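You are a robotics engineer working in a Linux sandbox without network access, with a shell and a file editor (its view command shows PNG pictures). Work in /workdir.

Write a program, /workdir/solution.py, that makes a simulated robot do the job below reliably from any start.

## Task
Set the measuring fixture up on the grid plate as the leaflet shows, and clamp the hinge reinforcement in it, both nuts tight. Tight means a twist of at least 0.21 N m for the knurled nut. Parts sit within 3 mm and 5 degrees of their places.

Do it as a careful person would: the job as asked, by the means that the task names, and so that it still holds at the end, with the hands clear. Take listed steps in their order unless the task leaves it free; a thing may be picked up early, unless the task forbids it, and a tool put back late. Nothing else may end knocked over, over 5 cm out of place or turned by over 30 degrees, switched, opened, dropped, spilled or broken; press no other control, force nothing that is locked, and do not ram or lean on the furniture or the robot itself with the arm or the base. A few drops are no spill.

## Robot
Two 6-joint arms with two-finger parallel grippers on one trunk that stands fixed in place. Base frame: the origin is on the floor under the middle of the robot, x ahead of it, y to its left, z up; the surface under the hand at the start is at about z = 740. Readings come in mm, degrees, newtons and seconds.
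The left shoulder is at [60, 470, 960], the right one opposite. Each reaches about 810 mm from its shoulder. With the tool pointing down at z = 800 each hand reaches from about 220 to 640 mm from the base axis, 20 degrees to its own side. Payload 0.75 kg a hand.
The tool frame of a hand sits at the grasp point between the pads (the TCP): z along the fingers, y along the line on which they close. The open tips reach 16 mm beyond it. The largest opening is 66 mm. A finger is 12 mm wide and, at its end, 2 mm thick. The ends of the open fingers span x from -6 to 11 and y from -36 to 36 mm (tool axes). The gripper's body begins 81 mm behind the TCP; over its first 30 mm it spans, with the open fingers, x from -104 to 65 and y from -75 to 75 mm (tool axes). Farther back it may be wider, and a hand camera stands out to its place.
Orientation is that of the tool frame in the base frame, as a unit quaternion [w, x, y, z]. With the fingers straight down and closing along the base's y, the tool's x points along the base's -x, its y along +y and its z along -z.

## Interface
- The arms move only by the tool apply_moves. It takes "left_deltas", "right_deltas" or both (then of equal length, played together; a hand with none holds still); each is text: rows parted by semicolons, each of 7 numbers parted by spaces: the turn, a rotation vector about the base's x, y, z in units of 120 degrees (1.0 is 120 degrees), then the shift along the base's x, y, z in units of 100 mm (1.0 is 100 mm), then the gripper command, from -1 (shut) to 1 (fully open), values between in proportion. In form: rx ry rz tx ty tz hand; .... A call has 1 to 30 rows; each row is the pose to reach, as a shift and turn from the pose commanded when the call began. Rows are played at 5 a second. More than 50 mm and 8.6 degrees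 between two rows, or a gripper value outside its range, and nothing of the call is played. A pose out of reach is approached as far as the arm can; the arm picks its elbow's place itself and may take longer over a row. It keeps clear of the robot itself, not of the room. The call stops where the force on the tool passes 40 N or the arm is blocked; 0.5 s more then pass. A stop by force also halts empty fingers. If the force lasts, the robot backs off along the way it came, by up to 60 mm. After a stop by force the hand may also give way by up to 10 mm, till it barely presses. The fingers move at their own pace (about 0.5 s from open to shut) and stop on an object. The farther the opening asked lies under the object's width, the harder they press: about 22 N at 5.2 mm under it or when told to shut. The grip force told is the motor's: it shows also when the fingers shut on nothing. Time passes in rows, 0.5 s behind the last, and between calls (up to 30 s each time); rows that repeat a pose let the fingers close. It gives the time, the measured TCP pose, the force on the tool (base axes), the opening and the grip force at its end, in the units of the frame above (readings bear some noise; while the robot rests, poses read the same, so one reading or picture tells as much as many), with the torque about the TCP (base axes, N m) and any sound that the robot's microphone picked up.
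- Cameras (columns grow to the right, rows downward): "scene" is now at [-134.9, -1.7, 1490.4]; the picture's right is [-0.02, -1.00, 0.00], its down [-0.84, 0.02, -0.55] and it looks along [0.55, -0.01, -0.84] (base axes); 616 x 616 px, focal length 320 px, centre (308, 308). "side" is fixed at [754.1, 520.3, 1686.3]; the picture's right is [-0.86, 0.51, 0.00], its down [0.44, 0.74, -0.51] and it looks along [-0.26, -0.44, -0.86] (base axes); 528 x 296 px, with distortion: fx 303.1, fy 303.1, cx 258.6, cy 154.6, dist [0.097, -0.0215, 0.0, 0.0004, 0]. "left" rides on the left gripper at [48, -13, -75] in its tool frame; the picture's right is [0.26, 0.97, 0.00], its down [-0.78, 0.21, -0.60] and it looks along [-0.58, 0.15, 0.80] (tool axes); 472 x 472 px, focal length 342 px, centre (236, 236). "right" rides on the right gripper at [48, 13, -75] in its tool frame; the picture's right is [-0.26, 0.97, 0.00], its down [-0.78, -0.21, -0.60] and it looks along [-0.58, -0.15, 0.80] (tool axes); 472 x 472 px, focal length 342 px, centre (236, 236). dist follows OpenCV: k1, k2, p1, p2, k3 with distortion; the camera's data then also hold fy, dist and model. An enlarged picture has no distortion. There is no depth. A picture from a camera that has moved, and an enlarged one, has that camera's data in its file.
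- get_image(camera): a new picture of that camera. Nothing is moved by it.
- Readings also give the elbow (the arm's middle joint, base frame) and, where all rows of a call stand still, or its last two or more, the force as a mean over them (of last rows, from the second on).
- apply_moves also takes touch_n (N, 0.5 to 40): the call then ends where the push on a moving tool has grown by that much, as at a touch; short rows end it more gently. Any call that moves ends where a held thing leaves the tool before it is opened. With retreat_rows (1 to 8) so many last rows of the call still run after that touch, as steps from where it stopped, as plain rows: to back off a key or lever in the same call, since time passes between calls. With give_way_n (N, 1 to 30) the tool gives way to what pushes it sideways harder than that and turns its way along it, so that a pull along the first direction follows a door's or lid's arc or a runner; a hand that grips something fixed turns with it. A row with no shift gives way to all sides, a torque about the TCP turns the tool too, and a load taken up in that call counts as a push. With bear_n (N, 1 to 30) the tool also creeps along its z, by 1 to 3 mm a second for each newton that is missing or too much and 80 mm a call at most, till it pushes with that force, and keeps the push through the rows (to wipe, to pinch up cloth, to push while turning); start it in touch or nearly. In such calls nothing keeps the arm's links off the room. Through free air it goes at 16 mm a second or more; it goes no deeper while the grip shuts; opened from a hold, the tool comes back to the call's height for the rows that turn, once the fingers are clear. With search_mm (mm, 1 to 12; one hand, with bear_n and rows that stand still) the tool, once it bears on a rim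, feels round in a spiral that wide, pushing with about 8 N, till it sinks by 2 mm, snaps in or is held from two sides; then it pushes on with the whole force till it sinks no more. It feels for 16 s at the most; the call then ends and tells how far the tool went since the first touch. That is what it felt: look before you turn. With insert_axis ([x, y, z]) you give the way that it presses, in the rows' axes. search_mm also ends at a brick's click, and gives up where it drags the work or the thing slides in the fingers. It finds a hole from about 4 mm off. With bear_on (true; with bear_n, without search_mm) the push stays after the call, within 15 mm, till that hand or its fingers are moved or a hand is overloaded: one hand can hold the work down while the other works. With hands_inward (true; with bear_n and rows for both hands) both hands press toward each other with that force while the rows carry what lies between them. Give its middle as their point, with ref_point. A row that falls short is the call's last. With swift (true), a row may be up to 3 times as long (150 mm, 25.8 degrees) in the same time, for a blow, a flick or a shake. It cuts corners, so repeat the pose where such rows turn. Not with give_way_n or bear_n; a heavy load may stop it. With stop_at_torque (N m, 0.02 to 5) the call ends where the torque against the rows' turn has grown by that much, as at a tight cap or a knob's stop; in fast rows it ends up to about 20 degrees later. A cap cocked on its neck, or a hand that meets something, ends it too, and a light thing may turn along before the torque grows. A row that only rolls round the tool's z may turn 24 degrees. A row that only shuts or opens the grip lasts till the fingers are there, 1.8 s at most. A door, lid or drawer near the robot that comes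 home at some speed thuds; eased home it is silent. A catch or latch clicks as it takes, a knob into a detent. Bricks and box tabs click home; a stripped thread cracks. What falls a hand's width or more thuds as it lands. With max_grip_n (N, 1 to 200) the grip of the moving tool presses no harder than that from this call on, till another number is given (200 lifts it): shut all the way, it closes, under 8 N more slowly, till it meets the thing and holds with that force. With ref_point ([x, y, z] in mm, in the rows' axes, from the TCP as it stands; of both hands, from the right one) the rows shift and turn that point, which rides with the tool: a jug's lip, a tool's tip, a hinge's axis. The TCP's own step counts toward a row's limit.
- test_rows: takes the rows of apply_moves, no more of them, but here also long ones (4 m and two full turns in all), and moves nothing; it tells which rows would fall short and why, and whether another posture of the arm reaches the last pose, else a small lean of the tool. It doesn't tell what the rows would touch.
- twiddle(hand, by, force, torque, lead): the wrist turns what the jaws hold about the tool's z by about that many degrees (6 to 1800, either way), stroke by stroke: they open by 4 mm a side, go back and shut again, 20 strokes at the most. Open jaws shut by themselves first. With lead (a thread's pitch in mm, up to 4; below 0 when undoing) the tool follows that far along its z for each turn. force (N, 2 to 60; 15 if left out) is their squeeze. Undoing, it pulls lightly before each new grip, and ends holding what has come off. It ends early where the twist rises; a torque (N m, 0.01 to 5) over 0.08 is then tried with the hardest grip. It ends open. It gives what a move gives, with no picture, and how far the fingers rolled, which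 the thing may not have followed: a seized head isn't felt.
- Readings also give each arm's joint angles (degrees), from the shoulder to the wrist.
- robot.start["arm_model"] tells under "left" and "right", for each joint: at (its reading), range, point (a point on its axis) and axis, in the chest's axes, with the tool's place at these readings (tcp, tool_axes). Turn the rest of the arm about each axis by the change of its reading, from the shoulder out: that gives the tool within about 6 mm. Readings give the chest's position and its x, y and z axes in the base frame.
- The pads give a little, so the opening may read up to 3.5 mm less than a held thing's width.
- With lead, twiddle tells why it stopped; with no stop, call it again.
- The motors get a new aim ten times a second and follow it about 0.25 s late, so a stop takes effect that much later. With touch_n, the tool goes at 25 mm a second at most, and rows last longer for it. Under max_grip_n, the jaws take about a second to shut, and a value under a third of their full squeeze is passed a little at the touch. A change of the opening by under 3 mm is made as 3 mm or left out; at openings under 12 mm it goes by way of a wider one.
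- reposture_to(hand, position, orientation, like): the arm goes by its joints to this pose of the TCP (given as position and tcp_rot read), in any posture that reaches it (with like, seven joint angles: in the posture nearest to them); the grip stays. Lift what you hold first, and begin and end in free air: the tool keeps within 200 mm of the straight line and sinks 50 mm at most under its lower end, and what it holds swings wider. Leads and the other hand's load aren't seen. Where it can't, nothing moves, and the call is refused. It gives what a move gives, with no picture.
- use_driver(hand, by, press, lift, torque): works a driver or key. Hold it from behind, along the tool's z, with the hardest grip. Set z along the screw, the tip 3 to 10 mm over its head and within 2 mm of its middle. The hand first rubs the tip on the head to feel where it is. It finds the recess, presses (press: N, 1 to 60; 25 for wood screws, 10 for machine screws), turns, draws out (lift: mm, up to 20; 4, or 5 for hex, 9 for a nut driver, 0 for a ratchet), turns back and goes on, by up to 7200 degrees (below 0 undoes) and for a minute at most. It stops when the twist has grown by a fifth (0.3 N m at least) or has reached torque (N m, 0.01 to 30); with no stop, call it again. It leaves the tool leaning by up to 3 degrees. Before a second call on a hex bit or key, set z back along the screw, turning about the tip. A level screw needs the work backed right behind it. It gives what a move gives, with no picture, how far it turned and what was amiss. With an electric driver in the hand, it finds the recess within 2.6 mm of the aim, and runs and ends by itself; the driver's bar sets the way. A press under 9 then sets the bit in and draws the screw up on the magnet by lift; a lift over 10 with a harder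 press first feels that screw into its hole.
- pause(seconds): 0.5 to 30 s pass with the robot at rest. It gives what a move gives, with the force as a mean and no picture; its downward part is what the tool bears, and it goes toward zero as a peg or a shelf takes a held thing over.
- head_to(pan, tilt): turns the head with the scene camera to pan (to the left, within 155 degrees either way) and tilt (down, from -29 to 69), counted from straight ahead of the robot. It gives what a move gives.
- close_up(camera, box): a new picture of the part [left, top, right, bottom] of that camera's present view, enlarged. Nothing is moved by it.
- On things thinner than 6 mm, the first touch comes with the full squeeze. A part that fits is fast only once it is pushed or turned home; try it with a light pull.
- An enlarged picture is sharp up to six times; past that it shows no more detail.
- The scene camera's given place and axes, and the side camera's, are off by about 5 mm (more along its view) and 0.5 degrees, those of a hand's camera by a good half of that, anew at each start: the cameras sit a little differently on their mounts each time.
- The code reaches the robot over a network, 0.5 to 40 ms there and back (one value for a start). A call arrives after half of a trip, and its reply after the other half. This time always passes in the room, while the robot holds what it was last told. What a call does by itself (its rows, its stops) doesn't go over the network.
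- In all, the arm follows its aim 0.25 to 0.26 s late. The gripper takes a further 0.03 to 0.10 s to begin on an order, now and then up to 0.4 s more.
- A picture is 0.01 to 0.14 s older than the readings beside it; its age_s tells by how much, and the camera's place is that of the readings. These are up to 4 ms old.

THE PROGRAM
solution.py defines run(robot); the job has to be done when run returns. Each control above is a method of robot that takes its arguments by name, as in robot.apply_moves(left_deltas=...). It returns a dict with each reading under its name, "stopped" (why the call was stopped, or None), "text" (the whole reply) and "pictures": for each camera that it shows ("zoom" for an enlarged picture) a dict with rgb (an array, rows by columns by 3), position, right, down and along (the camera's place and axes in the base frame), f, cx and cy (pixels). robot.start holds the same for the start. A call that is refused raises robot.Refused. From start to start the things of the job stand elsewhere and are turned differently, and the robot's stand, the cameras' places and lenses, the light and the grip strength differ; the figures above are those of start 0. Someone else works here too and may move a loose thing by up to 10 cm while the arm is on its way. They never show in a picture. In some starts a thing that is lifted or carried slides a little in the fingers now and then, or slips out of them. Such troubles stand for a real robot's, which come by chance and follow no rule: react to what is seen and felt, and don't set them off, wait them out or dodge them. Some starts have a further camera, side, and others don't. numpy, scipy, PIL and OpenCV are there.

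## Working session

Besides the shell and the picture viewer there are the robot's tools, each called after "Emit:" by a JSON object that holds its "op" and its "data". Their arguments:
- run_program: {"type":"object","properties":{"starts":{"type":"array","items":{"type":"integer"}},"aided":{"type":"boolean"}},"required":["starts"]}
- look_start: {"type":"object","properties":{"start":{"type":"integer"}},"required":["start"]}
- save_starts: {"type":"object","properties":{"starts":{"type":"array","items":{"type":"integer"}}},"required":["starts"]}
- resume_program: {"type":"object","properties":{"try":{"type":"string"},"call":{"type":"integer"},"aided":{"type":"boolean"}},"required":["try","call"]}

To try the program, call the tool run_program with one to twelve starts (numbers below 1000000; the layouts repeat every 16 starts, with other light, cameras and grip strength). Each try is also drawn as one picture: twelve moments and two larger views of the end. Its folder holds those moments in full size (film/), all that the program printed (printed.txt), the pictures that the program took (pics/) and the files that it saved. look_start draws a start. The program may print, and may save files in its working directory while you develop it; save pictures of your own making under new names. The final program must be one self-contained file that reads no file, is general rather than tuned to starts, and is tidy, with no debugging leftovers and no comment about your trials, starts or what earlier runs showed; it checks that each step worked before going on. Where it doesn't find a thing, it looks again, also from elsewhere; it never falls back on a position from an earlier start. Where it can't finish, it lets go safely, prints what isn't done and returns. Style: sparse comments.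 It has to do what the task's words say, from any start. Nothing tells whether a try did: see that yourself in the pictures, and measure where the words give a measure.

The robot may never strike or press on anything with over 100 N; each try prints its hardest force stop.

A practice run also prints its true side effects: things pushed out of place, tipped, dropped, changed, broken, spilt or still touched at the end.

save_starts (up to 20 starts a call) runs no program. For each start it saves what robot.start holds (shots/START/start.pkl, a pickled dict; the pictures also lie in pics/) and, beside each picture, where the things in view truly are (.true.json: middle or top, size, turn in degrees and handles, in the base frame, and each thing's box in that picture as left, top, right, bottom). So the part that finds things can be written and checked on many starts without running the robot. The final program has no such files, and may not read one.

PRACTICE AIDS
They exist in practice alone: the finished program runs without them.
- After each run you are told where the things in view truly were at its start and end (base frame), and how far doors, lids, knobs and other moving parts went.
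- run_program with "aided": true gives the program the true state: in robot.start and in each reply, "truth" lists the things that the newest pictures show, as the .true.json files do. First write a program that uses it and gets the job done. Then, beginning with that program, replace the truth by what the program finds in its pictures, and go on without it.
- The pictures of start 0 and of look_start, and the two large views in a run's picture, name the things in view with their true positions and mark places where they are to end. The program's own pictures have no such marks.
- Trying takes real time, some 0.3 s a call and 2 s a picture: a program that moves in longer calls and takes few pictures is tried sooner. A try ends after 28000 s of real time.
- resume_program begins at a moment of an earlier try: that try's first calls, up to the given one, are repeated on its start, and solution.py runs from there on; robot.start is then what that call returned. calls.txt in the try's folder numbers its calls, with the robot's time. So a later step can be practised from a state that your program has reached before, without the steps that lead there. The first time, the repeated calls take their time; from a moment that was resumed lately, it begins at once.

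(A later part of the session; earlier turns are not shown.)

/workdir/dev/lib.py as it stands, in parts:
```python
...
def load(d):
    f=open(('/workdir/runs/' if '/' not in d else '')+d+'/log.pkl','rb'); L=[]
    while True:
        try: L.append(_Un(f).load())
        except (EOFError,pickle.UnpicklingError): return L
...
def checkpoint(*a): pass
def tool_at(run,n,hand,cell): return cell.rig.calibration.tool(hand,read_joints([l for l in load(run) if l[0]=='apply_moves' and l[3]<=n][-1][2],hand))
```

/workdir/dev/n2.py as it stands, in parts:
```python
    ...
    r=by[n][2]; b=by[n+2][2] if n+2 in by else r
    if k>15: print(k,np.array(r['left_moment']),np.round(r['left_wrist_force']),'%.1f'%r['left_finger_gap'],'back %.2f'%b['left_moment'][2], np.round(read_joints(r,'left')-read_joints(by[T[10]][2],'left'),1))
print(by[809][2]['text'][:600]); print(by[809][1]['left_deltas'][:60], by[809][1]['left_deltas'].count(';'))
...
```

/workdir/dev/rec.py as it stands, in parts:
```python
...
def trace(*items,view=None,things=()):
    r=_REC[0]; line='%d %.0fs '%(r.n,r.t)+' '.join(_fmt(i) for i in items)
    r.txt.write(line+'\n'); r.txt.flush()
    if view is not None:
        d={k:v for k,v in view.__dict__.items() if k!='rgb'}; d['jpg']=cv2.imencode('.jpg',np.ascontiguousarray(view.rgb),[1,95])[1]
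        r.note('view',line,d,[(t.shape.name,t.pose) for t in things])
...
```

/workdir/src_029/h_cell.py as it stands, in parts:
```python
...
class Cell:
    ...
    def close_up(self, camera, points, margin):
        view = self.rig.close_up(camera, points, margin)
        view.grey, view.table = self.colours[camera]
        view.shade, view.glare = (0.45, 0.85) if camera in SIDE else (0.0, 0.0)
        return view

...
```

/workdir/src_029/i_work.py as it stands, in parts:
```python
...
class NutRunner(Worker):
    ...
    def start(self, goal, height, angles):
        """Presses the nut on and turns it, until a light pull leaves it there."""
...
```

```bash
cd /workdir; cat > dev/r1.py <<'E'
import glob,re,numpy as np
rows=[]
for f in sorted(glob.glob('/workdir/runs/02[0-9]_*/trace.txt')):
    L=[l for l in open(f) if ' ck ' not in l]; name=None
    for k,l in enumerate(L):
        if '=====' in l: name=' '.join(l.split('=====')[1].split()[:2]); tilt=re.findall(r'(left|right) (\d+)',l)
        if ' grasp ' in l: g=l.split('grasp')[1].strip()
        if ' enter ' in l: e=l.split('enter')[1].strip()
        if ' home ' in l and k+1<len(L):
            v=[float(x) for x in re.findall(r'-?\d+\.?\d*',l.split('home')[1])]
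            nx=L[k+1]; sc=float(nx.split()[-1]) if ' look ' in nx else -1
            rows.append((name,f.split('/')[3],l.split()[0],v,sc,tilt[:1],g,e))
for nm in ('locating pin','rest pad','gold column','blue column','reference sphere'):
    R=[r for r in rows if r[0]==nm]; off=np.array([np.hypot(*r[3][:2]) for r in R])
    print(nm,len(R),'bad',sum(r[4]<0.35 for r in R),np.percentile(off,[50,75,90,100]).round(1))
    if nm in('locating pin','rest pad'):
        for r in sorted(R,key=lambda r:-np.hypot(*r[3][:2])):
            if np.hypot(*r[3][:2])>1.0 or r[4]<0.35: print('   ',r[1],r[2],r[3][:5],r[4],r[5],r[6],r[7][-32:])
E
python3 dev/r1.py
```

```text
locating pin 39 bad 2 [0.7 1.3 2.  3. ]
    029_start21 406 [3.0, -0.3, 1.4, 1.49, 8.28] 0.14 [('left', '45')] [0.5 0.8 12.0] 16.50 32.60 0.00] [-0.00 0.9 -5.7] 0.05 1.14
    027_start16 297 [-0.6, 2.2, -1.8, 0.37, 0.0] 0.72 [('left', '20')] [5.4 0.6 12.1] 16.60 33.40  0.00] [-0.6 1.5 -4.4] 0.13 0.07
    029_start27 355 [-1.2, -1.9, -0.1, 0.29, 3.16] 0.77 [('left', '40')] [2.3 0.4 11.4] 16.60 29.50 0.00] [-1.5 -2.6 -4.0] 0.65 0.00
    029_start24 354 [1.3, 1.7, 0.3, 0.43, 1.98] 0.4 [('right', '30')] [1.8 -0.03 12.4] 16.80 25.90 0 0.00] [1.0 1.4 -5.5] 0.28 1.21
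    028_start25 371 [-1.4, 1.3, -1.8, 0.28, 0.0] 0.78 [('left', '20')] [5.7 -0.7 12.5] 16.50 29.20  0.00] [-0.8 0.9 -4.4] 0.10 1.93
    027_start5 469 [1.7, -0.6, 0.8, 0.38, 5.2] 0.79 [('left', '45')] [0.3 0.2 12.5] 16.40 28.60  0.00] [0.4 -0.7 -5.5] 0.22 0.28
    029_start27 382 [-1.2, -1.1, 0.5, 0.64, 0.0] 0.78 [('right', '25')] [2.9 0.2 12.5] 16.60 29.70 0.00] [-0.6 -0.6 -4.9] 0.30 0.00
    029_start29 331 [-1.3, -0.9, -0.6, 0.27, 0.0] 0.16 [('left', '30')] [1.6 -0.8 11.4] 16.70 23.80 0.00] [-0.4 -0.4 -4.6] 0.16 0.26
    027_start31 444 [-1.1, -1.1, -1.4, 0.25, 0.0] 0.74 [('right', '30')] [3.0 0.2 11.8] 16.20 32.90 0.00] [-0.7 -0.7 -5.3] 0.18 0.98
    027_start30 610 [-1.3, -0.5, -0.1, 0.01, 0.0] 0.75 [('left', '30')] [-0.1 -0.2 12.3] 16.50 32.40 0.00] [-0.7 -0.3 -4.0] 0.06 1.95
    027_start31 479 [0.1, 1.3, 1.7, 0.38, 5.08] 0.78 [('right', '0')] [1.0 -0.5 7.3] 16.50 33.10 0.00] [-0.04 0.5 -5.1] 0.10 0.00
    028_start20 293 [-1.3, -0.04, 0.2, 0.11, 0.63] 0.75 [('left', '5')] [3.3 -0.08 9.3] 16.80 22.50 0.00] [-1.1 0.03 -6.1] 0.04 0.00
    028_start18 402 [-0.7, 0.8, -0.5, 0.12, 0.59] 0.78 [('left', '55')] [1.1 0.6 12.1] 16.40 33.00  0.00] [-0.3 0.4 -4.7] 0.12 0.00
    029_start21 371 [-0.8, -0.7, 0.6, 4.05, 0.0] 0.76 [('left', '20')] [5.8 -0.8 12.0] 16.50 33.20 0.00] [0.4 -0.01 -5.0] 0.11 0.00
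rest pad 199 bad 1 [0.9 1.2 1.6 2.5]
    029_start22 298 [1.4, -2.1, 0.9, 0.92, 7.52] 0.94 [('left', '40')] [5.2 -0.7 15.9] 16.40 32.80 0.00] [-0.6 -0.3 -5.7] 0.08 1.19
    029_start29 225 [-2.4, 0.2, -1.3, 0.84, 0.0] 0.86 [('left', '20')] [8.0 0.4 18.7] 16.70 22.90 0.00] [-1.0 0.04 -4.0] 0.19 0.53
    022_start12 1251 [0.3, 2.2, 0.2, 0.45, 1.29] 0.92 [('left', '0')] [3.0 1.1 16.8] 16.60 22.00 0 0.00] [0.1 1.9 -5.1] 0.40 1.46
    029_start27 257 [0.4, 2.1, 3.0, 3.67, 8.5] 0.93 [('left', '50')] [5.1 -1.7 14.6] 16.60 30.00 0.00] [-0.2 -0.3 -5.0] 0.38 1.56
    022_start12 5368 [0.6, 2.0, 0.3, 0.71, 0.3] 0.95 [('left', '0')] [3.5 0.4 16.8] 16.60 22.20 0 0.00] [0.5 0.7 -4.0] 0.40 0.94
    029_start24 292 [1.5, -1.4, 0.1, 0.07, 0.11] 0.93 [('right', '40')] [5.3 -0.2 16.0] 16.80 25.70  0.00] [1.4 -1.2 -4.1] 0.13 0.00
    028_start26 274 [1.8, 0.9, 0.5, 0.72, 1.64] 0.9 [('left', '15')] [3.3 0.8 15.1] 16.70 32.60 0 0.00] [1.7 0.6 -4.3] 0.69 0.34
    022_start12 5785 [-1.6, -1.1, -0.7, 0.34, 0.46] 0.92 [('left', '0')] [2.4 1.1 17.4] 16.60 21.70 0.00] [-1.0 -1.6 -3.9] 0.24 3.55
    022_start12 2250 [0.4, 1.9, -0.7, 0.93, 2.59] 0.95 [('left', '0')] [2.2 1.0 16.5] 16.60 22.20  0.00] [0.8 -0.6 -5.7] 0.34 0.06
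    022_start12 4506 [0.7, -1.8, -0.3, 0.26, 2.68] 0.92 [('left', '0')] [1.8 1.3 16.2] 16.60 21.70 0.00] [-0.3 -0.2 -4.4] 0.27 0.09
    022_start12 1759 [-1.7, 0.8, 0.3, 0.43, 0.3] 0.91 [('left', '0')] [2.9 0.7 16.6] 16.60 22.30  0.00] [-1.2 1.2 -4.8] 0.41 2.60
    022_start12 1367 [-1.3, -1.3, 0.03, 0.5, 3.36] 0.92 [('left', '0')] [2.9 1.3 17.6] 16.60 22.10 0.00] [-0.4 -0.3 -4.7] 0.20 0.00
    022_start12 1289 [-0.1, 1.8, 0.3, 0.77, 4.05] 0.95 [('left', '0')] [2.3 -0.9 16.5] 16.60 21.40 0.00] [0.04 -0.1 -5.9] 0.19 0.00
    029_start29 301 [0.07, 1.8, 0.04, 0.14, 0.0] 0.92 [('left', '40')] [6.5 -0.3 16.8] 16.70 22.30 2 0.00] [0.5 1.5 -6.4] 0.11 0.49
    022_start12 3265 [1.4, -1.1, 0.3, 0.25, 0.28] 0.94 [('left', '0')] [2.1 1.1 16.5] 16.60 21.40  0.00] [1.5 -1.1 -4.1] 0.31 3.49
    022_start12 5828 [-0.7, -1.6, -1.7, 0.32, 0.0] 0.93 [('left', '0')] [2.4 0.2 18.0] 16.60 22.10 0.00] [-0.8 -1.9 -3.2] 0.41 4.09
    022_start12 4257 [1.4, 1.0, -0.3, 0.69, 2.32] 0.92 [('left', '0')] [3.3 -0.1 16.2] 16.60 21.60 .00] [-0.01 0.03 -6.2] 0.27 0.16
    022_start12 2553 [1.5, 0.7, -0.6, 0.57, 0.52] 0.91 [('left', '0')] [2.9 -1.4 16.5] 16.60 21.70 0 0.00] [1.6 0.7 -6.2] 0.58 0.87
    022_start12 2783 [0.7, -1.5, 0.3, 0.08, 0.31] 0.94 [('left', '0')] [1.8 -0.1 16.4] 16.60 21.80  0.00] [0.3 -0.5 -5.1] 0.26 1.82
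    022_start12 4357 [0.04, -1.6, -0.1, 0.29, 0.0] 0.92 [('left', '0')] [1.6 0.4 16.5] 16.60 22.30 0.00] [0.01 -1.3 -4.7] 0.29 1.10
    022_start12 3155 [-1.3, -0.9, 0.4, 0.4, 1.62] 0.93 [('left', '0')] [2.4 0.2 16.5] 16.60 21.80 0.00] [-1.3 -0.9 -4.4] 0.40 2.25
    022_start12 5739 [1.5, 0.5, 0.5, 0.44, 1.11] 0.92 [('left', '0')] [3.4 0.9 16.4] 16.60 21.70 0 0.00] [0.3 1.0 -3.9] 0.25 1.98
    022_start12 3724 [0.7, 1.4, -1.3, 0.73, 0.07] 0.93 [('left', '0')] [1.8 0.6 17.0] 16.60 21.70  0.00] [-0.2 1.0 -4.6] 0.34 2.03
    022_start12 4651 [0.7, 1.4, -0.2, 0.38, 1.68] 0.92 [('left', '0')] [2.7 1.2 16.8] 16.60 21.50  0.00] [0.8 -0.2 -4.7] 0.24 0.00
    022_start12 2470 [-1.4, 0.6, -0.7, 0.52, 1.11] 0.91 [('left', '0')] [2.0 0.7 17.7] 16.60 21.60  0.00] [-1.0 0.2 -4.1] 0.39 1.58
    022_start12 2634 [-1.5, -0.03, -0.7, 0.56, 0.83] 0.92 [('left', '0')] [2.8 -0.06 17.7] 16.60 22.40 0.00] [0.1 -0.01 -4.2] 0.26 2.25
    027_start3 303 [1.5, -0.0, -0.2, 0.21, 0.0] 0.93 [('left', '25')] [8.0 0.5 18.6] 16.30 32.50 0.00] [1.2 -0.02 -4.3] 0.16 1.55
    022_start12 4075 [-0.5, 1.4, -0.3, 0.32, 2.18] 0.93 [('left', '0')] [2.9 0.8 16.5] 16.60 22.20 0.00] [0.03 -0.4 -5.3] 0.28 0.00
    022_start12 5990 [-0.3, -1.4, 0.4, 0.27, 3.18] 0.95 [('left', '0')] [3.7 -1.0 16.2] 16.60 22.20 0.00] [-0.3 -1.2 -5.8] 0.40 0.00
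    029_start19 316 [1.4, -0.05, 0.2, 0.31, 2.14] 0.94 [('left', '25')] [6.7 0.2 18.4] 16.50 24.50 0.00] [0.4 -0.02 -5.0] 0.09 0.45
    027_start16 240 [-0.5, 1.3, 0.5, 0.16, 0.63] 0.9 [('left', '30')] [3.8 0.4 15.9] 16.60 33.40  0.00] [-0.4 1.3 -5.3] 0.15 0.00
    022_start12 3189 [-0.8, -1.1, -0.6, 0.36, 1.37] 0.91 [('left', '0')] [1.8 0.08 16.1] 16.60 21.50 0.00] [-0.09 0.4 -4.1] 0.11 0.00
    028_start25 267 [-1.1, -0.8, -0.4, 0.13, 0.0] 0.88 [('left', '30')] [4.7 0.1 17.6] 16.70 30.10 0.00] [-1.0 -0.7 -4.0] 0.17 0.97
    027_start31 374 [-0.6, 1.2, 0.4, 0.24, 0.4] 0.95 [('left', '35')] [8.4 0.1 17.4] 16.50 33.30  0.00] [-0.5 1.0 -4.6] 0.26 1.73
    022_start12 2907 [-1.3, 0.3, -0.6, 0.14, 0.46] 0.93 [('left', '0')] [2.9 0.6 16.7] 16.60 22.80 0.00] [-1.2 0.02 -4.7] 0.06 0.00
    029_start21 310 [-1.3, 0.3, -0.2, 0.48, 0.0] 0.93 [('left', '20')] [7.6 0.6 18.2] 16.50 33.30 0.00] [-0.2 -0.2 -4.1] 0.09 0.92
    029_start21 278 [-1.3, 0.2, 0.02, 0.16, 0.02] 0.93 [('left', '35')] [4.9 0.1 17.1] 16.50 33.20 0.00] [-0.7 -0.1 -5.5] 0.09 0.00
    022_start12 394 [0.1, 1.3, 0.6, 0.27, 0.57] 0.95 [('left', '0')] [2.4 0.4 17.3] 16.60 22.20 0 0.00] [0.3 1.2 -6.3] 0.22 0.00
    022_start12 3852 [-1.1, 0.7, 0.6, 0.34, 0.58] 0.92 [('left', '0')] [2.6 -0.4 16.9] 16.60 21.80  0.00] [-1.8 0.6 -4.4] 0.53 1.86
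    022_start12 5252 [1.1, 0.7, 0.6, 0.33, 1.72] 0.91 [('left', '0')] [3.7 0.1 16.6] 16.60 21.10 0.00] [0.01 -1.1 -6.7] 0.30 0.00
    028_start26 302 [1.3, 0.01, -0.1, 0.16, 0.0] 0.23 [('left', '40')] [5.8 0.2 16.5] 16.40 33.20 0.00] [1.1 -0.07 -4.8] 0.13 1.53
    022_start12 3691 [-1.2, -0.5, 0.3, 0.24, 0.28] 0.93 [('left', '0')] [2.0 0.2 17.1] 16.60 22.00  0.00] [-0.6 0.2 -4.6] 0.11 0.00
    022_start12 4039 [-1.0, -0.8, -0.06, 0.29, 1.04] 0.92 [('left', '0')] [2.9 -0.2 16.8] 16.60 21.90 0.00] [-0.2 -0.4 -4.9] 0.27 0.00
    029_start21 338 [-1.0, -0.8, 0.04, 0.84, 0.0] 0.92 [('right', '20')] [7.1 0.1 18.0] 16.40 33.40 0.00] [-0.5 -0.3 -6.9] 0.13 0.00
    029_start24 260 [-0.6, 1.1, 0.1, 0.37, 0.11] 0.86 [('left', '15')] [3.3 -0.5 18.1] 16.80 25.60 .00] [0.05 -0.05 -4.5] 0.25 0.01
    022_start12 965 [1.2, -0.3, -0.6, 0.03, 0.0] 0.95 [('left', '0')] [2.5 1.5 17.0] 16.60 21.60 0 0.00] [0.8 0.4 -5.1] 0.09 0.00
    022_start12 4575 [-0.7, -1.0, -0.3, 0.77, 0.8] 0.92 [('left', '0')] [3.2 0.7 17.6] 16.60 22.60 0.00] [-0.3 -0.9 -5.0] 0.60 0.22
    022_start12 3799 [-1.2, 0.2, -0.9, 0.27, 0.46] 0.93 [('left', '0')] [3.2 0.5 18.0] 16.60 22.00 .00] [-0.6 -0.08 -4.4] 0.27 0.09
    022_start12 4872 [-1.2, 0.2, 0.05, 0.23, 0.05] 0.91 [('left', '0')] [2.9 0.9 16.8] 16.60 22.00 0.00] [-1.3 0.01 -5.8] 0.19 0.00
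    027_start8 335 [1.2, 0.2, -1.2, 0.13, 0.0] 0.83 [('left', '15')] [4.3 -0.3 17.7] 16.80 23.10  0.00] [1.5 -0.6 -4.0] 0.20 0.53
    027_start30 514 [0.9, 0.8, 0.4, 0.36, 0.0] 0.9 [('left', '45')] [-0.6 0.2 16.4] 16.50 32.90 0 0.00] [0.9 0.8 -6.4] 0.35 0.00
    022_start12 928 [0.1, 1.2, -0.8, 0.09, 0.0] 0.92 [('left', '0')] [-0.1 -0.8 16.7] 16.60 22.00  0.00] [0.00 1.1 -4.0] 0.03 0.48
    022_start12 685 [1.2, 0.03, -0.3, 0.22, 0.0] 0.92 [('left', '0')] [2.4 -0.04 18.0] 16.60 22.20 0 0.00] [0.7 0.5 -4.1] 0.15 0.71
    027_start6 351 [0.4, -1.1, 0.5, 0.33, 0.51] 0.94 [('left', '40')] [5.3 0.5 16.4] 16.50 33.20  0.00] [0.2 -0.5 -4.3] 0.27 0.22
    022_start12 3082 [-1.0, 0.6, -0.5, 0.27, 0.0] 0.9 [('left', '0')] [2.7 -0.2 17.6] 16.60 22.10  0.00] [-0.9 0.6 -3.9] 0.22 0.56
    022_start12 5529 [0.6, -1.0, 0.3, 0.21, 3.18] 0.93 [('left', '0')] [2.8 0.5 17.5] 16.60 21.90 0.00] [-0.4 -0.4 -5.3] 0.19 0.28
    022_start12 5926 [1.0, -0.6, 0.05, 0.23, 0.05] 0.93 [('left', '0')] [4.0 -0.7 17.0] 16.60 22.10  0.00] [0.9 -0.4 -4.4] 0.29 0.13
    028_start25 336 [-1.0, -0.6, -0.4, 0.14, 0.93] 0.91 [('right', '20')] [9.1 -0.3 18.0] 16.50 30.00 0.00] [-0.4 -0.6 -4.1] 0.15 0.76
    022_start12 1674 [0.3, 1.1, 0.2, 0.09, 0.22] 0.92 [('left', '0')] [5.8 3.5 17.2] 16.40 22.60 0 0.00] [0.2 0.5 -4.7] 0.09 0.00
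    022_start12 4611 [-1.1, 0.3, 0.5, 0.6, 3.05] 0.93 [('left', '0')] [2.0 1.0 16.2] 16.60 21.50  0.00] [-0.5 0.5 -5.4] 0.32 0.79
    022_start12 453 [0.8, 0.8, 0.4, 0.2, 1.53] 0.93 [('left', '0')] [3.1 0.3 17.3] 16.60 22.30 0.00] [0.3 -0.06 -4.8] 0.29 0.11
    022_start12 1841 [0.5, 1.0, -1.5, 0.57, 0.0] 0.91 [('left', '0')] [2.0 -0.1 16.5] 16.60 22.30 0 0.00] [0.5 1.0 -5.2] 0.58 1.22
    022_start12 3764 [-1.0, -0.5, -0.7, 0.12, 1.99] 0.93 [('left', '0')] [2.6 0.5 17.4] 16.60 22.00 0.00] [-0.8 -0.7 -4.3] 0.40 0.20
    022_start12 4395 [-0.2, 1.1, -0.2, 0.19, 0.0] 0.95 [('left', '0')] [1.7 -0.2 17.3] 16.60 22.40  0.00] [-0.2 1.0 -4.7] 0.19 1.84
    022_start12 4767 [1.0, 0.5, 0.2, 0.24, 0.2] 0.91 [('left', '0')] [3.8 0.2 17.0] 16.60 22.00 0 0.00] [1.0 0.5 -5.3] 0.19 1.33
    029_start27 313 [-0.2, -1.1, -0.3, 0.73, 0.0] 0.87 [('right', '10')] [2.5 0.3 16.0] 16.60 29.60 0 0.00] [0.4 0.4 -4.4] 0.14 0.82
    022_start12 4839 [0.07, -1.1, -0.7, 0.13, 0.35] 0.93 [('left', '0')] [1.9 0.3 17.5] 16.60 22.00  0.00] [1.0 -0.5 -4.2] 0.19 0.35
    022_start12 305 [0.9, -0.6, -0.1, 0.35, 1.09] 0.93 [('left', '0')] [2.2 1.0 16.7] 16.60 21.80  0.00] [0.8 -0.8 -7.3] 0.32 0.00
    022_start12 3997 [-0.9, 0.6, 0.2, 0.2, 1.57] 0.94 [('left', '0')] [3.1 -0.5 16.4] 16.60 22.00  0.00] [-0.7 0.7 -5.4] 0.23 0.00
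    022_start12 5293 [0.6, 0.9, -0.07, 0.5, 1.04] 0.92 [('left', '0')] [2.4 0.6 16.7] 16.60 22.90 0 0.00] [1.0 0.4 -4.6] 0.64 0.00
    027_start28 323 [-0.9, -0.6, -1.9, 0.26, 0.0] 0.9 [('right', '20')] [7.3 -0.4 18.1] 16.50 33.90 0.00] [-0.8 0.01 -4.6] 0.09 0.09
    022_start12 562 [0.7, -0.8, -0.07, 0.45, 1.8] 0.93 [('left', '0')] [2.8 0.7 17.2] 16.60 21.90  0.00] [0.9 -0.8 -4.4] 0.43 0.15
    022_start12 1878 [-0.7, -0.8, 0.1, 0.48, 2.81] 0.93 [('left', '0')] [3.9 1.5 16.8] 16.60 21.70 0.00] [-0.5 -0.8 -4.8] 0.42 0.00
    022_start12 3617 [0.8, -0.7, -0.05, 0.31, 1.43] 0.93 [('left', '0')] [1.8 -0.09 16.4] 16.60 21.50  0.00] [0.9 -0.7 -5.4] 0.29 0.00
    022_start12 3347 [0.3, -1.0, 0.4, 0.46, 2.43] 0.93 [('left', '0')] [3.2 0.7 17.2] 16.60 22.10  0.00] [0.3 -1.0 -6.7] 0.31 0.00
    022_start12 3400 [-1.0, -0.3, -0.1, 0.08, 1.0] 0.94 [('left', '0')] [3.1 -1.1 17.7] 16.60 21.70 0.00] [-1.0 -0.7 -5.4] 0.08 0.00
    022_start12 5488 [0.3, 1.0, -1.5, 0.27, 0.0] 0.93 [('left', '0')] [2.1 1.1 17.3] 16.60 22.30 0 0.00] [0.8 0.2 -4.5] 0.51 2.28
    027_start28 291 [0.3, 1.0, 0.06, 0.12, 0.06] 0.95 [('left', '20')] [6.9 0.2 18.5] 16.70 33.20 0 0.00] [0.1 0.7 -4.6] 0.11 0.00
    022_start12 1591 [-0.9, 0.5, -0.5, 0.33, 0.0] 0.92 [('left', '0')] [2.1 0.3 17.9] 16.60 21.90  0.00] [-0.9 0.7 -5.0] 0.38 0.06
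    022_start12 2293 [-0.9, -0.5, -1.4, 0.19, 0.0] 0.92 [('left', '0')] [2.7 0.5 17.4] 16.60 22.30  0.00] [-1.3 0.7 -4.7] 0.38 2.02
    022_start12 3664 [-0.9, -0.5, 0.4, 0.19, 0.43] 0.95 [('left', '0')] [3.4 -0.07 16.4] 16.60 22.00 0.00] [-0.7 -0.5 -5.1] 0.15 0.00
    022_start12 1989 [-1.0, -0.2, -0.2, 0.14, 0.0] 0.93 [('left', '0')] [2.8 0.5 16.4] 16.90 21.90  0.00] [-0.7 0.4 -5.0] 0.32 1.59
    022_start12 2162 [-1.0, -0.2, 0.01, 0.21, 1.11] 0.93 [('left', '0')] [1.9 0.6 16.6] 16.60 22.30  0.00] [-0.5 0.2 -5.2] 0.12 0.00
    028_start18 371 [0.2, 1.0, -0.2, 0.04, 2.43] 0.93 [('left', '45')] [0.6 0.1 16.7] 16.40 33.00 0 0.00] [0.6 0.6 -4.7] 0.25 0.60
    022_start12 2431 [-1.0, -0.1, 0.6, 0.16, 1.69] 0.93 [('left', '0')] [2.5 0.2 16.7] 16.60 21.80 0.00] [-0.1 -1.1 -5.2] 0.13 1.00
    022_start12 2505 [-1.0, -0.1, -1.5, 0.33, 0.0] 0.91 [('left', '0')] [2.5 0.5 16.9] 16.60 21.90 0 0.00] [0.1 0.1 -4.2] 0.07 0.29
    022_start12 4109 [0.1, -1.0, -1.0, 0.15, 0.0] 0.9 [('left', '0')] [1.4 0.2 16.3] 16.60 21.90 .00] [-0.01 -0.7 -4.6] 0.03 1.65
    022_start12 5632 [0.1, -1.0, -0.4, 0.29, 0.0] 0.93 [('left', '0')] [2.1 -0.5 16.6] 16.90 21.90 0.00] [0.03 -0.8 -4.3] 0.32 0.23
gold column 48 bad 0 [0.4 0.5 0.8 2.1]
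blue column 58 bad 1 [0.5 0.7 1.  4.1]
reference sphere 19 bad 3 [0.6 1.1 2.5 3.4]
```

```bash
cd /workdir; cat dev/rec.py | head -70; cd dev; python3 - <<'E'
from lib import *
for l in load('029_start29'):
    if l[0]=='apply_moves' and 331<=l[3]<=333: print(l[3],l[1],l[2]['text'][:100].replace('\n','|'), l[2]['left_finger_gap'])
E
```

```text
import pickle as _pk, time as _tm, traceback as _tb
np.set_printoptions(precision=2, suppress=True, linewidth=200)
_REC=[]
class _Pk(_pk.Pickler):
    def persistent_id(s,o):
        if isinstance(o,Pose): return ('Pose',o.p.tolist(),o.R.tolist())
def _fmt(x):
    if isinstance(x,(float,np.floating)): return '%.2f'%x
    if isinstance(x,np.ndarray): return '['+' '.join(('%.1f' if abs(v)>=.095 and abs(v)<100 else '%.0f' if abs(v)>=100 else '%.2f')%v for v in x.ravel())+']'
    if isinstance(x,(list,tuple)): return '('+' '.join(_fmt(v) for v in x)+')'
    return str(x)
def trace(*items,view=None,things=()):
    r=_REC[0]; line='%d %.0fs '%(r.n,r.t)+' '.join(_fmt(i) for i in items)
    r.txt.write(line+'\n'); r.txt.flush()
    if view is not None:
        d={k:v for k,v in view.__dict__.items() if k!='rgb'}; d['jpg']=cv2.imencode('.jpg',np.ascontiguousarray(view.rgb),[1,95])[1]
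        r.note('view',line,d,[(t.shape.name,t.pose) for t in things])
class Recorder:
    def __init__(s, robot):
        s._r=robot; s.start=robot.start; s.Refused=robot.Refused; s.f=open('log.pkl','wb'); s.txt=open('trace.txt','w'); s.n=0; s.t=0; s.last=robot.start; s.real=0; s.t0=_tm.time()
        _REC[:]=[s]
    def note(s,*item):
        _Pk(s.f).dump(item); s.f.flush()
    def __getattr__(s,name):
        f=getattr(s._r,name)
        def g(**kw):
            if s.n>3600 or _tm.time()-s.t0>5400: raise SystemError("watchdog")
            t=_tm.time(); r=f(**kw); s.real+=_tm.time()-t; s.n+=1; s.t=r.get('t',s.t)
            if 'left_position' in r: s.last=r
            s.reply=r
            s.note(name,kw,{k:v for k,v in r.items() if k!='pictures'},s.n)
            if r.get('stopped'): trace('STOP',r['stopped'])
            txt=r.get('text','')
            for ln in txt.splitlines():
                if 'sound' in ln.lower() or 'heard' in ln.lower(): trace('SOUND',ln[:150])
            return r
        return g
_SHAPES={s.name:s for s in [*PARTS,*RACKS,PLATE,STUD,LEAFLET]}
class _Ck(_pk.Pickler):
    def persistent_id(s,o):
        if isinstance(o,Shape): return ('shape',o.name)
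        if isinstance(o,Recorder): return ('robot',)
        if isinstance(o,type) and o.__module__==Pose.__module__: return ('class',o.__name__)
        if isinstance(o,np.ndarray) and o.dtype==np.uint8 and o.size>1e4: return ('rgb',)
    def reducer_override(s,o):
        if not isinstance(o,type) and type(o).__module__==Pose.__module__ and hasattr(o,'__dict__') and not callable(o) or isinstance(o,Pose):
            return (object.__new__,(type(o),),o.__dict__)
        return NotImplemented
class _Rk(_pk.Unpickler):
    def persistent_load(s,i): return {'shape':lambda:_SHAPES[i[1]],'robot':lambda:_REC[0],'class':lambda:globals()[i[1]],'rgb':lambda:None}[i[0]]()
def checkpoint(obj):
    n=_REC[0].n; _Ck(open('ck%d.pkl'%n,'wb')).dump(obj); trace('ck',n)
def restore(run,n):
    _REC[0].n=n; return _Rk(open('/workdir/runs/%s/ck%d.pkl'%(run,n),'rb')).load()
331 {'left_deltas': '0.000000 0.000000 0.000000 0.000000 0.000000 -0.020009 -1.000000'} t: 438.6|left_position: [498.3, 143.5, 806.3]|left_tcp_rot: [0.221, 0.495, 0.831, -0.123]|left_wrist 16.7
332 {'left_deltas': '0.000000 0.000000 0.000000 0.000000 0.000000 0.000000 -0.560606; 0.000000 0.000000 0.000000 0.000000 0.000000 0.000000 -0.560606; 0.000000 0.000000 0.000000 0.000000 0.000000 0.000000 -0.454545; 0.000000 0.000000 0.000000 0.000000 0.000000 0.000000 -0.454545; 0.000000 0.000000 0.000000 0.000000 0.000000 0.000000 -0.333333; 0.000000 0.000000 0.000000 0.000000 0.000000 0.000000 -0.090909; 0.000000 0.000000 0.000000 0.000000 0.000000 0.000000 -0.090909'} t: 441.7|left_position: [498.4, 143.5, 806.2]|left_tcp_rot: [0.221, 0.494, 0.832, -0.123]|left_wrist 30.1
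333 {'left_deltas': '-0.009838 -0.010968 0.002852 0.010708 0.039919 0.290498 -0.090909; -0.009454 -0.010812 0.003055 -0.017912 0.087655 0.371098 -0.090909; -0.009058 -0.010657 0.003277 -0.046434 0.135373 0.451720 -0.090909; -0.008651 -0.010503 0.003518 -0.074860 0.183068 0.532368 -0.090909; -0.008234 -0.010348 0.003778 -0.103192 0.230737 0.613045 -0.090909; -0.007809 -0.010192 0.004056 -0.131433 0.278375 0.693755 -0.090909'} t: 443.5|left_position: [483.4, 170.4, 856.7]|left_tcp_rot: [0.223, 0.493, 0.832, -0.122]|left_wrist 30.1
```

```bash
cd /workdir; cat > solution.py <<'E'
import cv2, numpy as np
def rows(*o): return "; ".join("0 0 0 0 0 0 %f" % (2*x/66-1) for x in o)
def run(robot):
    ims=[]
    def shot():
        ims.append(np.asarray(robot.close_up(camera="left", box=[86,150,386,450])["pictures"]["zoom"]["rgb"])[...,:3])
    r=robot.apply_moves(left_deltas=rows(14.5,14.5,18,18,22,30,30)); print(r["text"]); shot()
    r=robot.apply_moves(left_deltas='-0.009838 -0.010968 0.002852 0.010708 0.039919 0.290498 -0.090909; -0.009454 -0.010812 0.003055 -0.017912 0.087655 0.371098 -0.090909; -0.009058 -0.010657 0.003277 -0.046434 0.135373 0.451720 -0.090909; -0.008651 -0.010503 0.003518 -0.074860 0.183068 0.532368 -0.090909; -0.008234 -0.010348 0.003778 -0.103192 0.230737 0.613045 -0.090909; -0.007809 -0.010192 0.004056 -0.131433 0.278375 0.693755 -0.090909'); shot()
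    cv2.imwrite("x.png", np.hstack([cv2.resize(i,(380,380))[::-1,::-1,::-1] for i in ims]))
E
```

```text
(no output)
```

Emit:
{"op": "resume_program", "data": {"try": "029_start29", "call": 331}}

```text
start 29: the program ran to its end; ended at 443 s after 4 calls; force stops 0; side effects: none; picture: runs/030_start29/film.png
truly, at the start (base frame, mm): short gold column middle [520.0, 416.0, 762.0], turned 35.0 degrees; locating pin middle [358.0, 202.0, 749.0], turned 89.0 degrees; short gold column middle [330.0, 342.0, 762.0], turned 61.0 degrees; rest pad middle [449.0, 243.0, 750.0], turned -47.0 degrees; tall blue column middle [499.0, 252.0, 751.0], turned -4.0 degrees; locating pin middle [701.0, 401.0, 757.0], turned 115.0 degrees; tall blue column middle [471.0, 512.0, 772.0], turned -33.0 degrees; reference sphere middle [565.0, 497.0, 776.0], turned 30.0 degrees; reference sphere middle [516.0, 508.0, 776.0], turned 103.0 degrees; hinge reinforcement middle [634.0, -326.0, 755.0], turned 172.0 degrees; short black spacer middle [418.0, -138.0, 761.0], turned 98.0 degrees; clamp finger middle [533.0, -189.0, 745.0], turned 38.0 degrees; long white spacer middle [353.0, 30.0, 771.0], turned -59.0 degrees; clamp finger middle [284.0, -81.0, 745.0], turned 122.0 degrees; knurled nut middle [509.0, -434.0, 748.0], turned 0.0 degrees; knurled nut middle [656.0, -171.0, 748.0], turned 170.0 degrees
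truly, at the end (base frame, mm): short gold column middle [555.0, 145.0, 768.0], turned 11.0 degrees; locating pin middle [358.0, 202.0, 749.0], turned 89.0 degrees; short gold column middle [505.0, 145.0, 768.0], turned 57.0 degrees; rest pad middle [554.0, 145.0, 790.0], turned -90.0 degrees; tall blue column middle [555.0, -5.0, 778.0], turned 166.0 degrees; locating pin middle [344.0, 221.0, 749.0], turned -85.0 degrees; tall blue column middle [505.0, -5.0, 778.0], turned -26.0 degrees; rest pad middle [555.0, -5.0, 810.0], turned -49.0 degrees; reference sphere middle [565.0, 497.0, 776.0], turned 30.0 degrees; reference sphere middle [516.0, 508.0, 776.0], turned 103.0 degrees; hinge reinforcement middle [634.0, -326.0, 755.0], turned 172.0 degrees; short black spacer middle [418.0, -138.0, 761.0], turned 98.0 degrees; clamp finger middle [533.0, -189.0, 745.0], turned 38.0 degrees; long white spacer middle [353.0, 30.0, 771.0], turned -59.0 degrees; clamp finger middle [284.0, -81.0, 745.0], turned 122.0 degrees; knurled nut middle [509.0, -434.0, 748.0], turned 0.0 degrees
t: 441.7
left_position: [498.5, 143.5, 806.1]
left_tcp_rot: [0.221, 0.494, 0.832, -0.123]
left_wrist_force: [4.0, -1.5, -0.2]
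left_mean force: [-0.61, 0.11, 0.22]
left_moment: [0.13, 0.4, -0.24]
left_finger_gap: 30.1
left_grasp_force: 0.0
left_joint angles: [31.8, 35.9, 0.0, 92.8, 29.3, 28.1, -52.8]
left_elbow: [250.9, 352.2, 1168.1]
right_position: [248.1, -519.5, 1020.0]
right_tcp_rot: [0.004, 0.131, 0.991, 0.001]
right_wrist_force: [0.8, 0.9, -0.5]
right_mean force: [-0.05, 0.1, -0.14]
right_moment: [0.0, 0.0, -0.02]
right_finger_gap: 66.0
right_grasp_force: 0.1
right_joint angles: [-14.8, -31.4, 0.0, 126.6, 0.1, 84.5, 0.3]
right_elbow: [-42.0, -442.9, 1247.1]
left joints allow a turn about the tool's z of: [120.0, -220.0]
chest position: [-0.1, -0.0, 960.2]
chest axes: [[1.0, 0.0, 0.0], [0.0, 1.0, 0.0], [0.0, 0.0, 1.0]]
head pan, tilt: [-0.1, 49.9]
```

View /workdir/runs/030_start29/x.png

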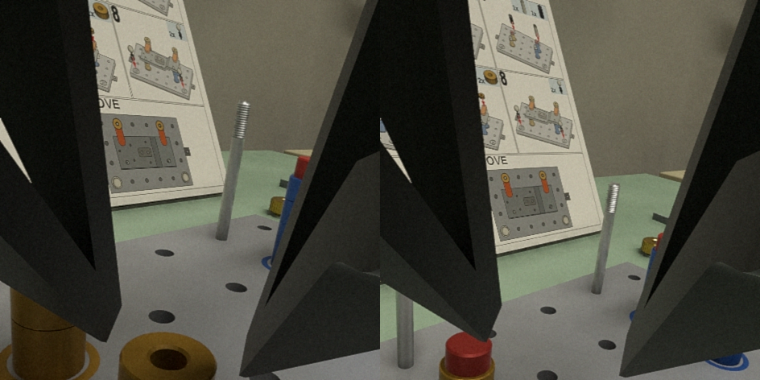

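```bash
cd /workdir; cat > solution.py <<'E'
import cv2, numpy as np
def rows(*o): return "; ".join("0 0 0 0 0 0 %f" % (2*x/66-1) for x in o)
def run(robot):
    ims=[]
    def shot():
        ims.append(np.asarray(robot.close_up(camera="left", box=[116,60,356,300])["pictures"]["zoom"]["rgb"])[...,:3])
    shot()
    for o in (14.5,14.5,18,22):
        r=robot.apply_moves(left_deltas=rows(o)); print(o,r["t"],r["left_finger_gap"],r["left_grasp_force"],r["left_position"],r["stopped"]); shot()
    cv2.imwrite("x.png", np.hstack([cv2.resize(i,(300,300))[::-1,::-1,::-1] for i in ims]))
E
```

```text
(no output)
```

Emit:
{"op": "resume_program", "data": {"try": "029_start29", "call": 331}}

```text
start 29: the program ran to its end; ended at 443 s after 9 calls; force stops 0; side effects: none; picture: runs/031_start29/film.png
truly, at the start (base frame, mm): short gold column middle [520.0, 416.0, 762.0], turned 35.0 degrees; locating pin middle [358.0, 202.0, 749.0], turned 89.0 degrees; short gold column middle [330.0, 342.0, 762.0], turned 61.0 degrees; rest pad middle [449.0, 243.0, 750.0], turned -47.0 degrees; tall blue column middle [499.0, 252.0, 751.0], turned -4.0 degrees; locating pin middle [701.0, 401.0, 757.0], turned 115.0 degrees; tall blue column middle [471.0, 512.0, 772.0], turned -33.0 degrees; reference sphere middle [565.0, 497.0, 776.0], turned 30.0 degrees; reference sphere middle [516.0, 508.0, 776.0], turned 103.0 degrees; hinge reinforcement middle [634.0, -326.0, 755.0], turned 172.0 degrees; short black spacer middle [418.0, -138.0, 761.0], turned 98.0 degrees; clamp finger middle [533.0, -189.0, 745.0], turned 38.0 degrees; long white spacer middle [353.0, 30.0, 771.0], turned -59.0 degrees; clamp finger middle [284.0, -81.0, 745.0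], turned 122.0 degrees; knurled nut middle [509.0, -434.0, 748.0], turned 0.0 degrees; knurled nut middle [656.0, -171.0, 748.0], turned 170.0 degrees
truly, at the end (base frame, mm): short gold column middle [555.0, 145.0, 768.0], turned 11.0 degrees; locating pin middle [358.0, 202.0, 749.0], turned 89.0 degrees; short gold column middle [505.0, 145.0, 768.0], turned 55.0 degrees; rest pad middle [554.0, 145.0, 790.0], turned -90.0 degrees; tall blue column middle [555.0, -5.0, 778.0], turned 166.0 degrees; locating pin middle [505.0, 145.0, 796.0], turned 65.0 degrees; tall blue column middle [505.0, -5.0, 778.0], turned -26.0 degrees; rest pad middle [555.0, -5.0, 810.0], turned -49.0 degrees; reference sphere middle [565.0, 497.0, 776.0], turned 30.0 degrees; reference sphere middle [516.0, 508.0, 776.0], turned 103.0 degrees; hinge reinforcement middle [634.0, -326.0, 755.0], turned 172.0 degrees; short black spacer middle [418.0, -138.0, 761.0], turned 98.0 degrees; clamp finger middle [533.0, -189.0, 745.0], turned 38.0 degrees; long white spacer middle [353.0, 30.0, 771.0], turned -59.0 degrees; clamp finger middle [284.0, -81.0, 745.0], turned 122.0 degrees; knurled nut middle [509.0, -434.0, 748.0], turned 0.0 degrees
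14.5 440.3 17.1 9.8 [497.9, 143.8, 805.9] None
14.5 441.0 17.1 10.1 [498.0, 143.7, 806.0] None
18 442.7 18.0 0.1 [498.7, 144.7, 806.1] None
22 443.4 22.0 0.1 [498.4, 144.3, 806.3] None
```

View /workdir/runs/031_start29/x.png

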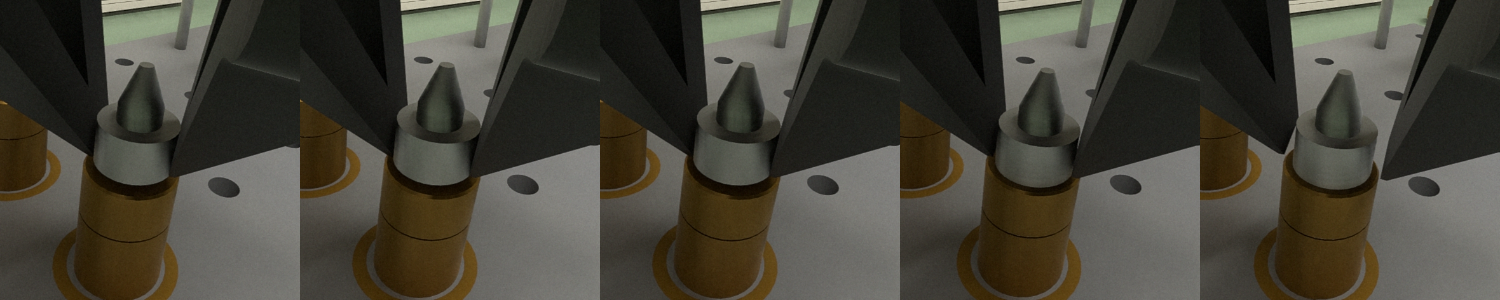

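```bash
cd /workdir; cat > solution.py <<'E'
import cv2, numpy as np
def rows(*o): return "; ".join("0 0 0 0 0 0 %f" % (2*x/66-1) for x in o)
def run(robot):
    ims=[]
    def shot():
        ims.append(np.asarray(robot.close_up(camera="left", box=[116,60,356,300])["pictures"]["zoom"]["rgb"])[...,:3])
    for o in ((14.5,14.5,18,18),(22,)):
        r=robot.apply_moves(left_deltas=rows(*o)); print(o,r["t"],r["left_finger_gap"],r["left_grasp_force"],r["left_position"],r["stopped"]); shot()
    cv2.imwrite("x.png", np.hstack([cv2.resize(i,(300,300))[::-1,::-1,::-1] for i in ims]))
E
```

```text
(no output)
```

Emit:
{"op": "resume_program", "data": {"try": "029_start29", "call": 331}}

```text
start 29: the program ran to its end; ended at 442 s after 4 calls; force stops 0; side effects: none; picture: runs/032_start29/film.png
truly, at the start (base frame, mm): short gold column middle [520.0, 416.0, 762.0], turned 35.0 degrees; locating pin middle [358.0, 202.0, 749.0], turned 89.0 degrees; short gold column middle [330.0, 342.0, 762.0], turned 61.0 degrees; rest pad middle [449.0, 243.0, 750.0], turned -47.0 degrees; tall blue column middle [499.0, 252.0, 751.0], turned -4.0 degrees; locating pin middle [701.0, 401.0, 757.0], turned 115.0 degrees; tall blue column middle [471.0, 512.0, 772.0], turned -33.0 degrees; reference sphere middle [565.0, 497.0, 776.0], turned 30.0 degrees; reference sphere middle [516.0, 508.0, 776.0], turned 103.0 degrees; hinge reinforcement middle [634.0, -326.0, 755.0], turned 172.0 degrees; short black spacer middle [418.0, -138.0, 761.0], turned 98.0 degrees; clamp finger middle [533.0, -189.0, 745.0], turned 38.0 degrees; long white spacer middle [353.0, 30.0, 771.0], turned -59.0 degrees; clamp finger middle [284.0, -81.0, 745.0],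 turned 122.0 degrees; knurled nut middle [509.0, -434.0, 748.0], turned 0.0 degrees; knurled nut middle [656.0, -171.0, 748.0], turned 170.0 degrees
truly, at the end (base frame, mm): short gold column middle [555.0, 145.0, 768.0], turned 11.0 degrees; locating pin middle [358.0, 202.0, 749.0], turned 89.0 degrees; short gold column middle [505.0, 145.0, 768.0], turned 57.0 degrees; rest pad middle [554.0, 145.0, 790.0], turned -90.0 degrees; tall blue column middle [555.0, -5.0, 778.0], turned 166.0 degrees; locating pin middle [344.0, 221.0, 749.0], turned -85.0 degrees; tall blue column middle [505.0, -5.0, 778.0], turned -26.0 degrees; rest pad middle [555.0, -5.0, 810.0], turned -49.0 degrees; reference sphere middle [565.0, 497.0, 776.0], turned 30.0 degrees; reference sphere middle [516.0, 508.0, 776.0], turned 103.0 degrees; hinge reinforcement middle [634.0, -326.0, 755.0], turned 172.0 degrees; short black spacer middle [418.0, -138.0, 761.0], turned 98.0 degrees; clamp finger middle [533.0, -189.0, 745.0], turned 38.0 degrees; long white spacer middle [353.0, 30.0, 771.0], turned -59.0 degrees; clamp finger middle [284.0, -81.0, 745.0], turned 122.0 degrees; knurled nut middle [509.0, -434.0, 748.0], turned 0.0 degrees
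(14.5, 14.5, 18, 18) 440.8 18.0 0.1 [498.1, 143.0, 806.2] None
(22,) 441.7 22.0 0.0 [499.1, 143.6, 806.2] None
```

View /workdir/runs/032_start29/x.png

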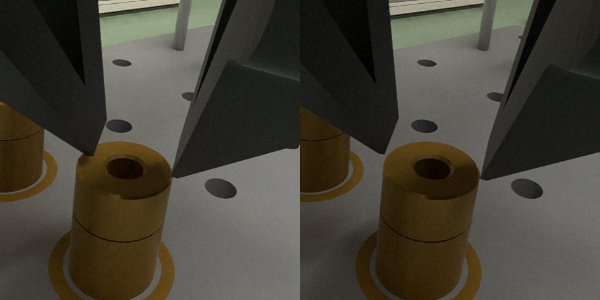

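```bash
cd /workdir; sed -i 's/((14.5,14.5,18,18),(22,))/((14.5,14.5),(30,30))/' solution.py
```

```text
(no output)
```

Emit:
{"op": "resume_program", "data": {"try": "029_start29", "call": 331}}

```text
start 29: the program ran to its end; ended at 442 s after 4 calls; force stops 0; side effects: none; picture: runs/033_start29/film.png
truly, at the start (base frame, mm): short gold column middle [520.0, 416.0, 762.0], turned 35.0 degrees; locating pin middle [358.0, 202.0, 749.0], turned 89.0 degrees; short gold column middle [330.0, 342.0, 762.0], turned 61.0 degrees; rest pad middle [449.0, 243.0, 750.0], turned -47.0 degrees; tall blue column middle [499.0, 252.0, 751.0], turned -4.0 degrees; locating pin middle [701.0, 401.0, 757.0], turned 115.0 degrees; tall blue column middle [471.0, 512.0, 772.0], turned -33.0 degrees; reference sphere middle [565.0, 497.0, 776.0], turned 30.0 degrees; reference sphere middle [516.0, 508.0, 776.0], turned 103.0 degrees; hinge reinforcement middle [634.0, -326.0, 755.0], turned 172.0 degrees; short black spacer middle [418.0, -138.0, 761.0], turned 98.0 degrees; clamp finger middle [533.0, -189.0, 745.0], turned 38.0 degrees; long white spacer middle [353.0, 30.0, 771.0], turned -59.0 degrees; clamp finger middle [284.0, -81.0, 745.0], turned 122.0 degrees; knurled nut middle [509.0, -434.0, 748.0], turned 0.0 degrees; knurled nut middle [656.0, -171.0, 748.0], turned 170.0 degrees
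truly, at the end (base frame, mm): short gold column middle [555.0, 145.0, 768.0], turned 11.0 degrees; locating pin middle [358.0, 202.0, 749.0], turned 89.0 degrees; short gold column middle [505.0, 145.0, 768.0], turned 52.0 degrees; rest pad middle [554.0, 145.0, 790.0], turned -90.0 degrees; tall blue column middle [555.0, -5.0, 778.0], turned 166.0 degrees; locating pin middle [505.0, 145.0, 796.0], turned 66.0 degrees; tall blue column middle [505.0, -5.0, 778.0], turned -26.0 degrees; rest pad middle [555.0, -5.0, 810.0], turned -49.0 degrees; reference sphere middle [565.0, 497.0, 776.0], turned 30.0 degrees; reference sphere middle [516.0, 508.0, 776.0], turned 103.0 degrees; hinge reinforcement middle [634.0, -326.0, 755.0], turned 172.0 degrees; short black spacer middle [418.0, -138.0, 761.0], turned 98.0 degrees; clamp finger middle [533.0, -189.0, 745.0], turned 38.0 degrees; long white spacer middle [353.0, 30.0, 771.0], turned -59.0 degrees; clamp finger middle [284.0, -81.0, 745.0], turned 122.0 degrees; knurled nut middle [509.0, -434.0, 748.0], turned 0.0 degrees
(14.5, 14.5) 439.9 17.1 9.8 [497.9, 143.8, 805.9] None
(30, 30) 441.5 30.1 0.1 [497.7, 143.3, 806.3] None
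```

View /workdir/runs/033_start29/x.png

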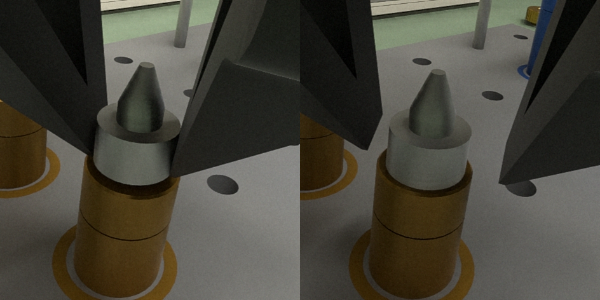

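```bash
cd /workdir; cat > dev/x_rel.py <<'E'
import numpy as np, time
V=VARIANT
def run(robot):
    rng=np.random.default_rng(SEED); at=np.zeros(3); t0=time.time()
    def go(steps):
        nonlocal at
        r=robot.apply_moves(left_deltas="; ".join("0 0 0 %f %f %f %f" % (*((np.array(p)-at)/100),2*o/66-1) for p,o in steps))
        at=np.array(steps[-1][0],float); return r
    go([((0,0,0),14.5)]*2); go([((0,0,0),30)]*2)
    z0=robot.start["left_position"][2]; zs=[]
    for k in range(COUNT):
        r=go([((0.7,0,4),30),((0.7,0,-2.4),30),((0.7,0,-2.4),22),((0.7,0,-2.4),0),((0.7,0,-2.4),0)])
        z1=r["left_position"][2]
        if abs(r["left_finger_gap"]-16.6)>1.5: print("LOST after",k,r["left_finger_gap"]); break
        d=rng.uniform(-1.2,1.2,2)+[0.7,0]; up=rng.uniform(3,5.5)
        r=go([((*d,up),0)]); zs.append(r["left_position"][2]-z1)
        if r["stopped"]: print(k,r["stopped"])
        go([((*d,up),o) for o in V])
        if time.time()-t0>LIMIT: break
    print(V,"loops",k+1,"drops",np.percentile(zs,[10,50,90]).round(1),"real",round(time.time()-t0))
E
cat > dev/mkx.sh <<'E'
sed "s/VARIANT/$1/; s/SEED/$2/; s/COUNT/$3/; s/LIMIT/$4/" /workdir/dev/x_rel.py > /workdir/solution.py
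E
sh dev/mkx.sh "(14.5,14.5,18,18,22,30,30)" 1 150 400
```

```text
(no output)
```

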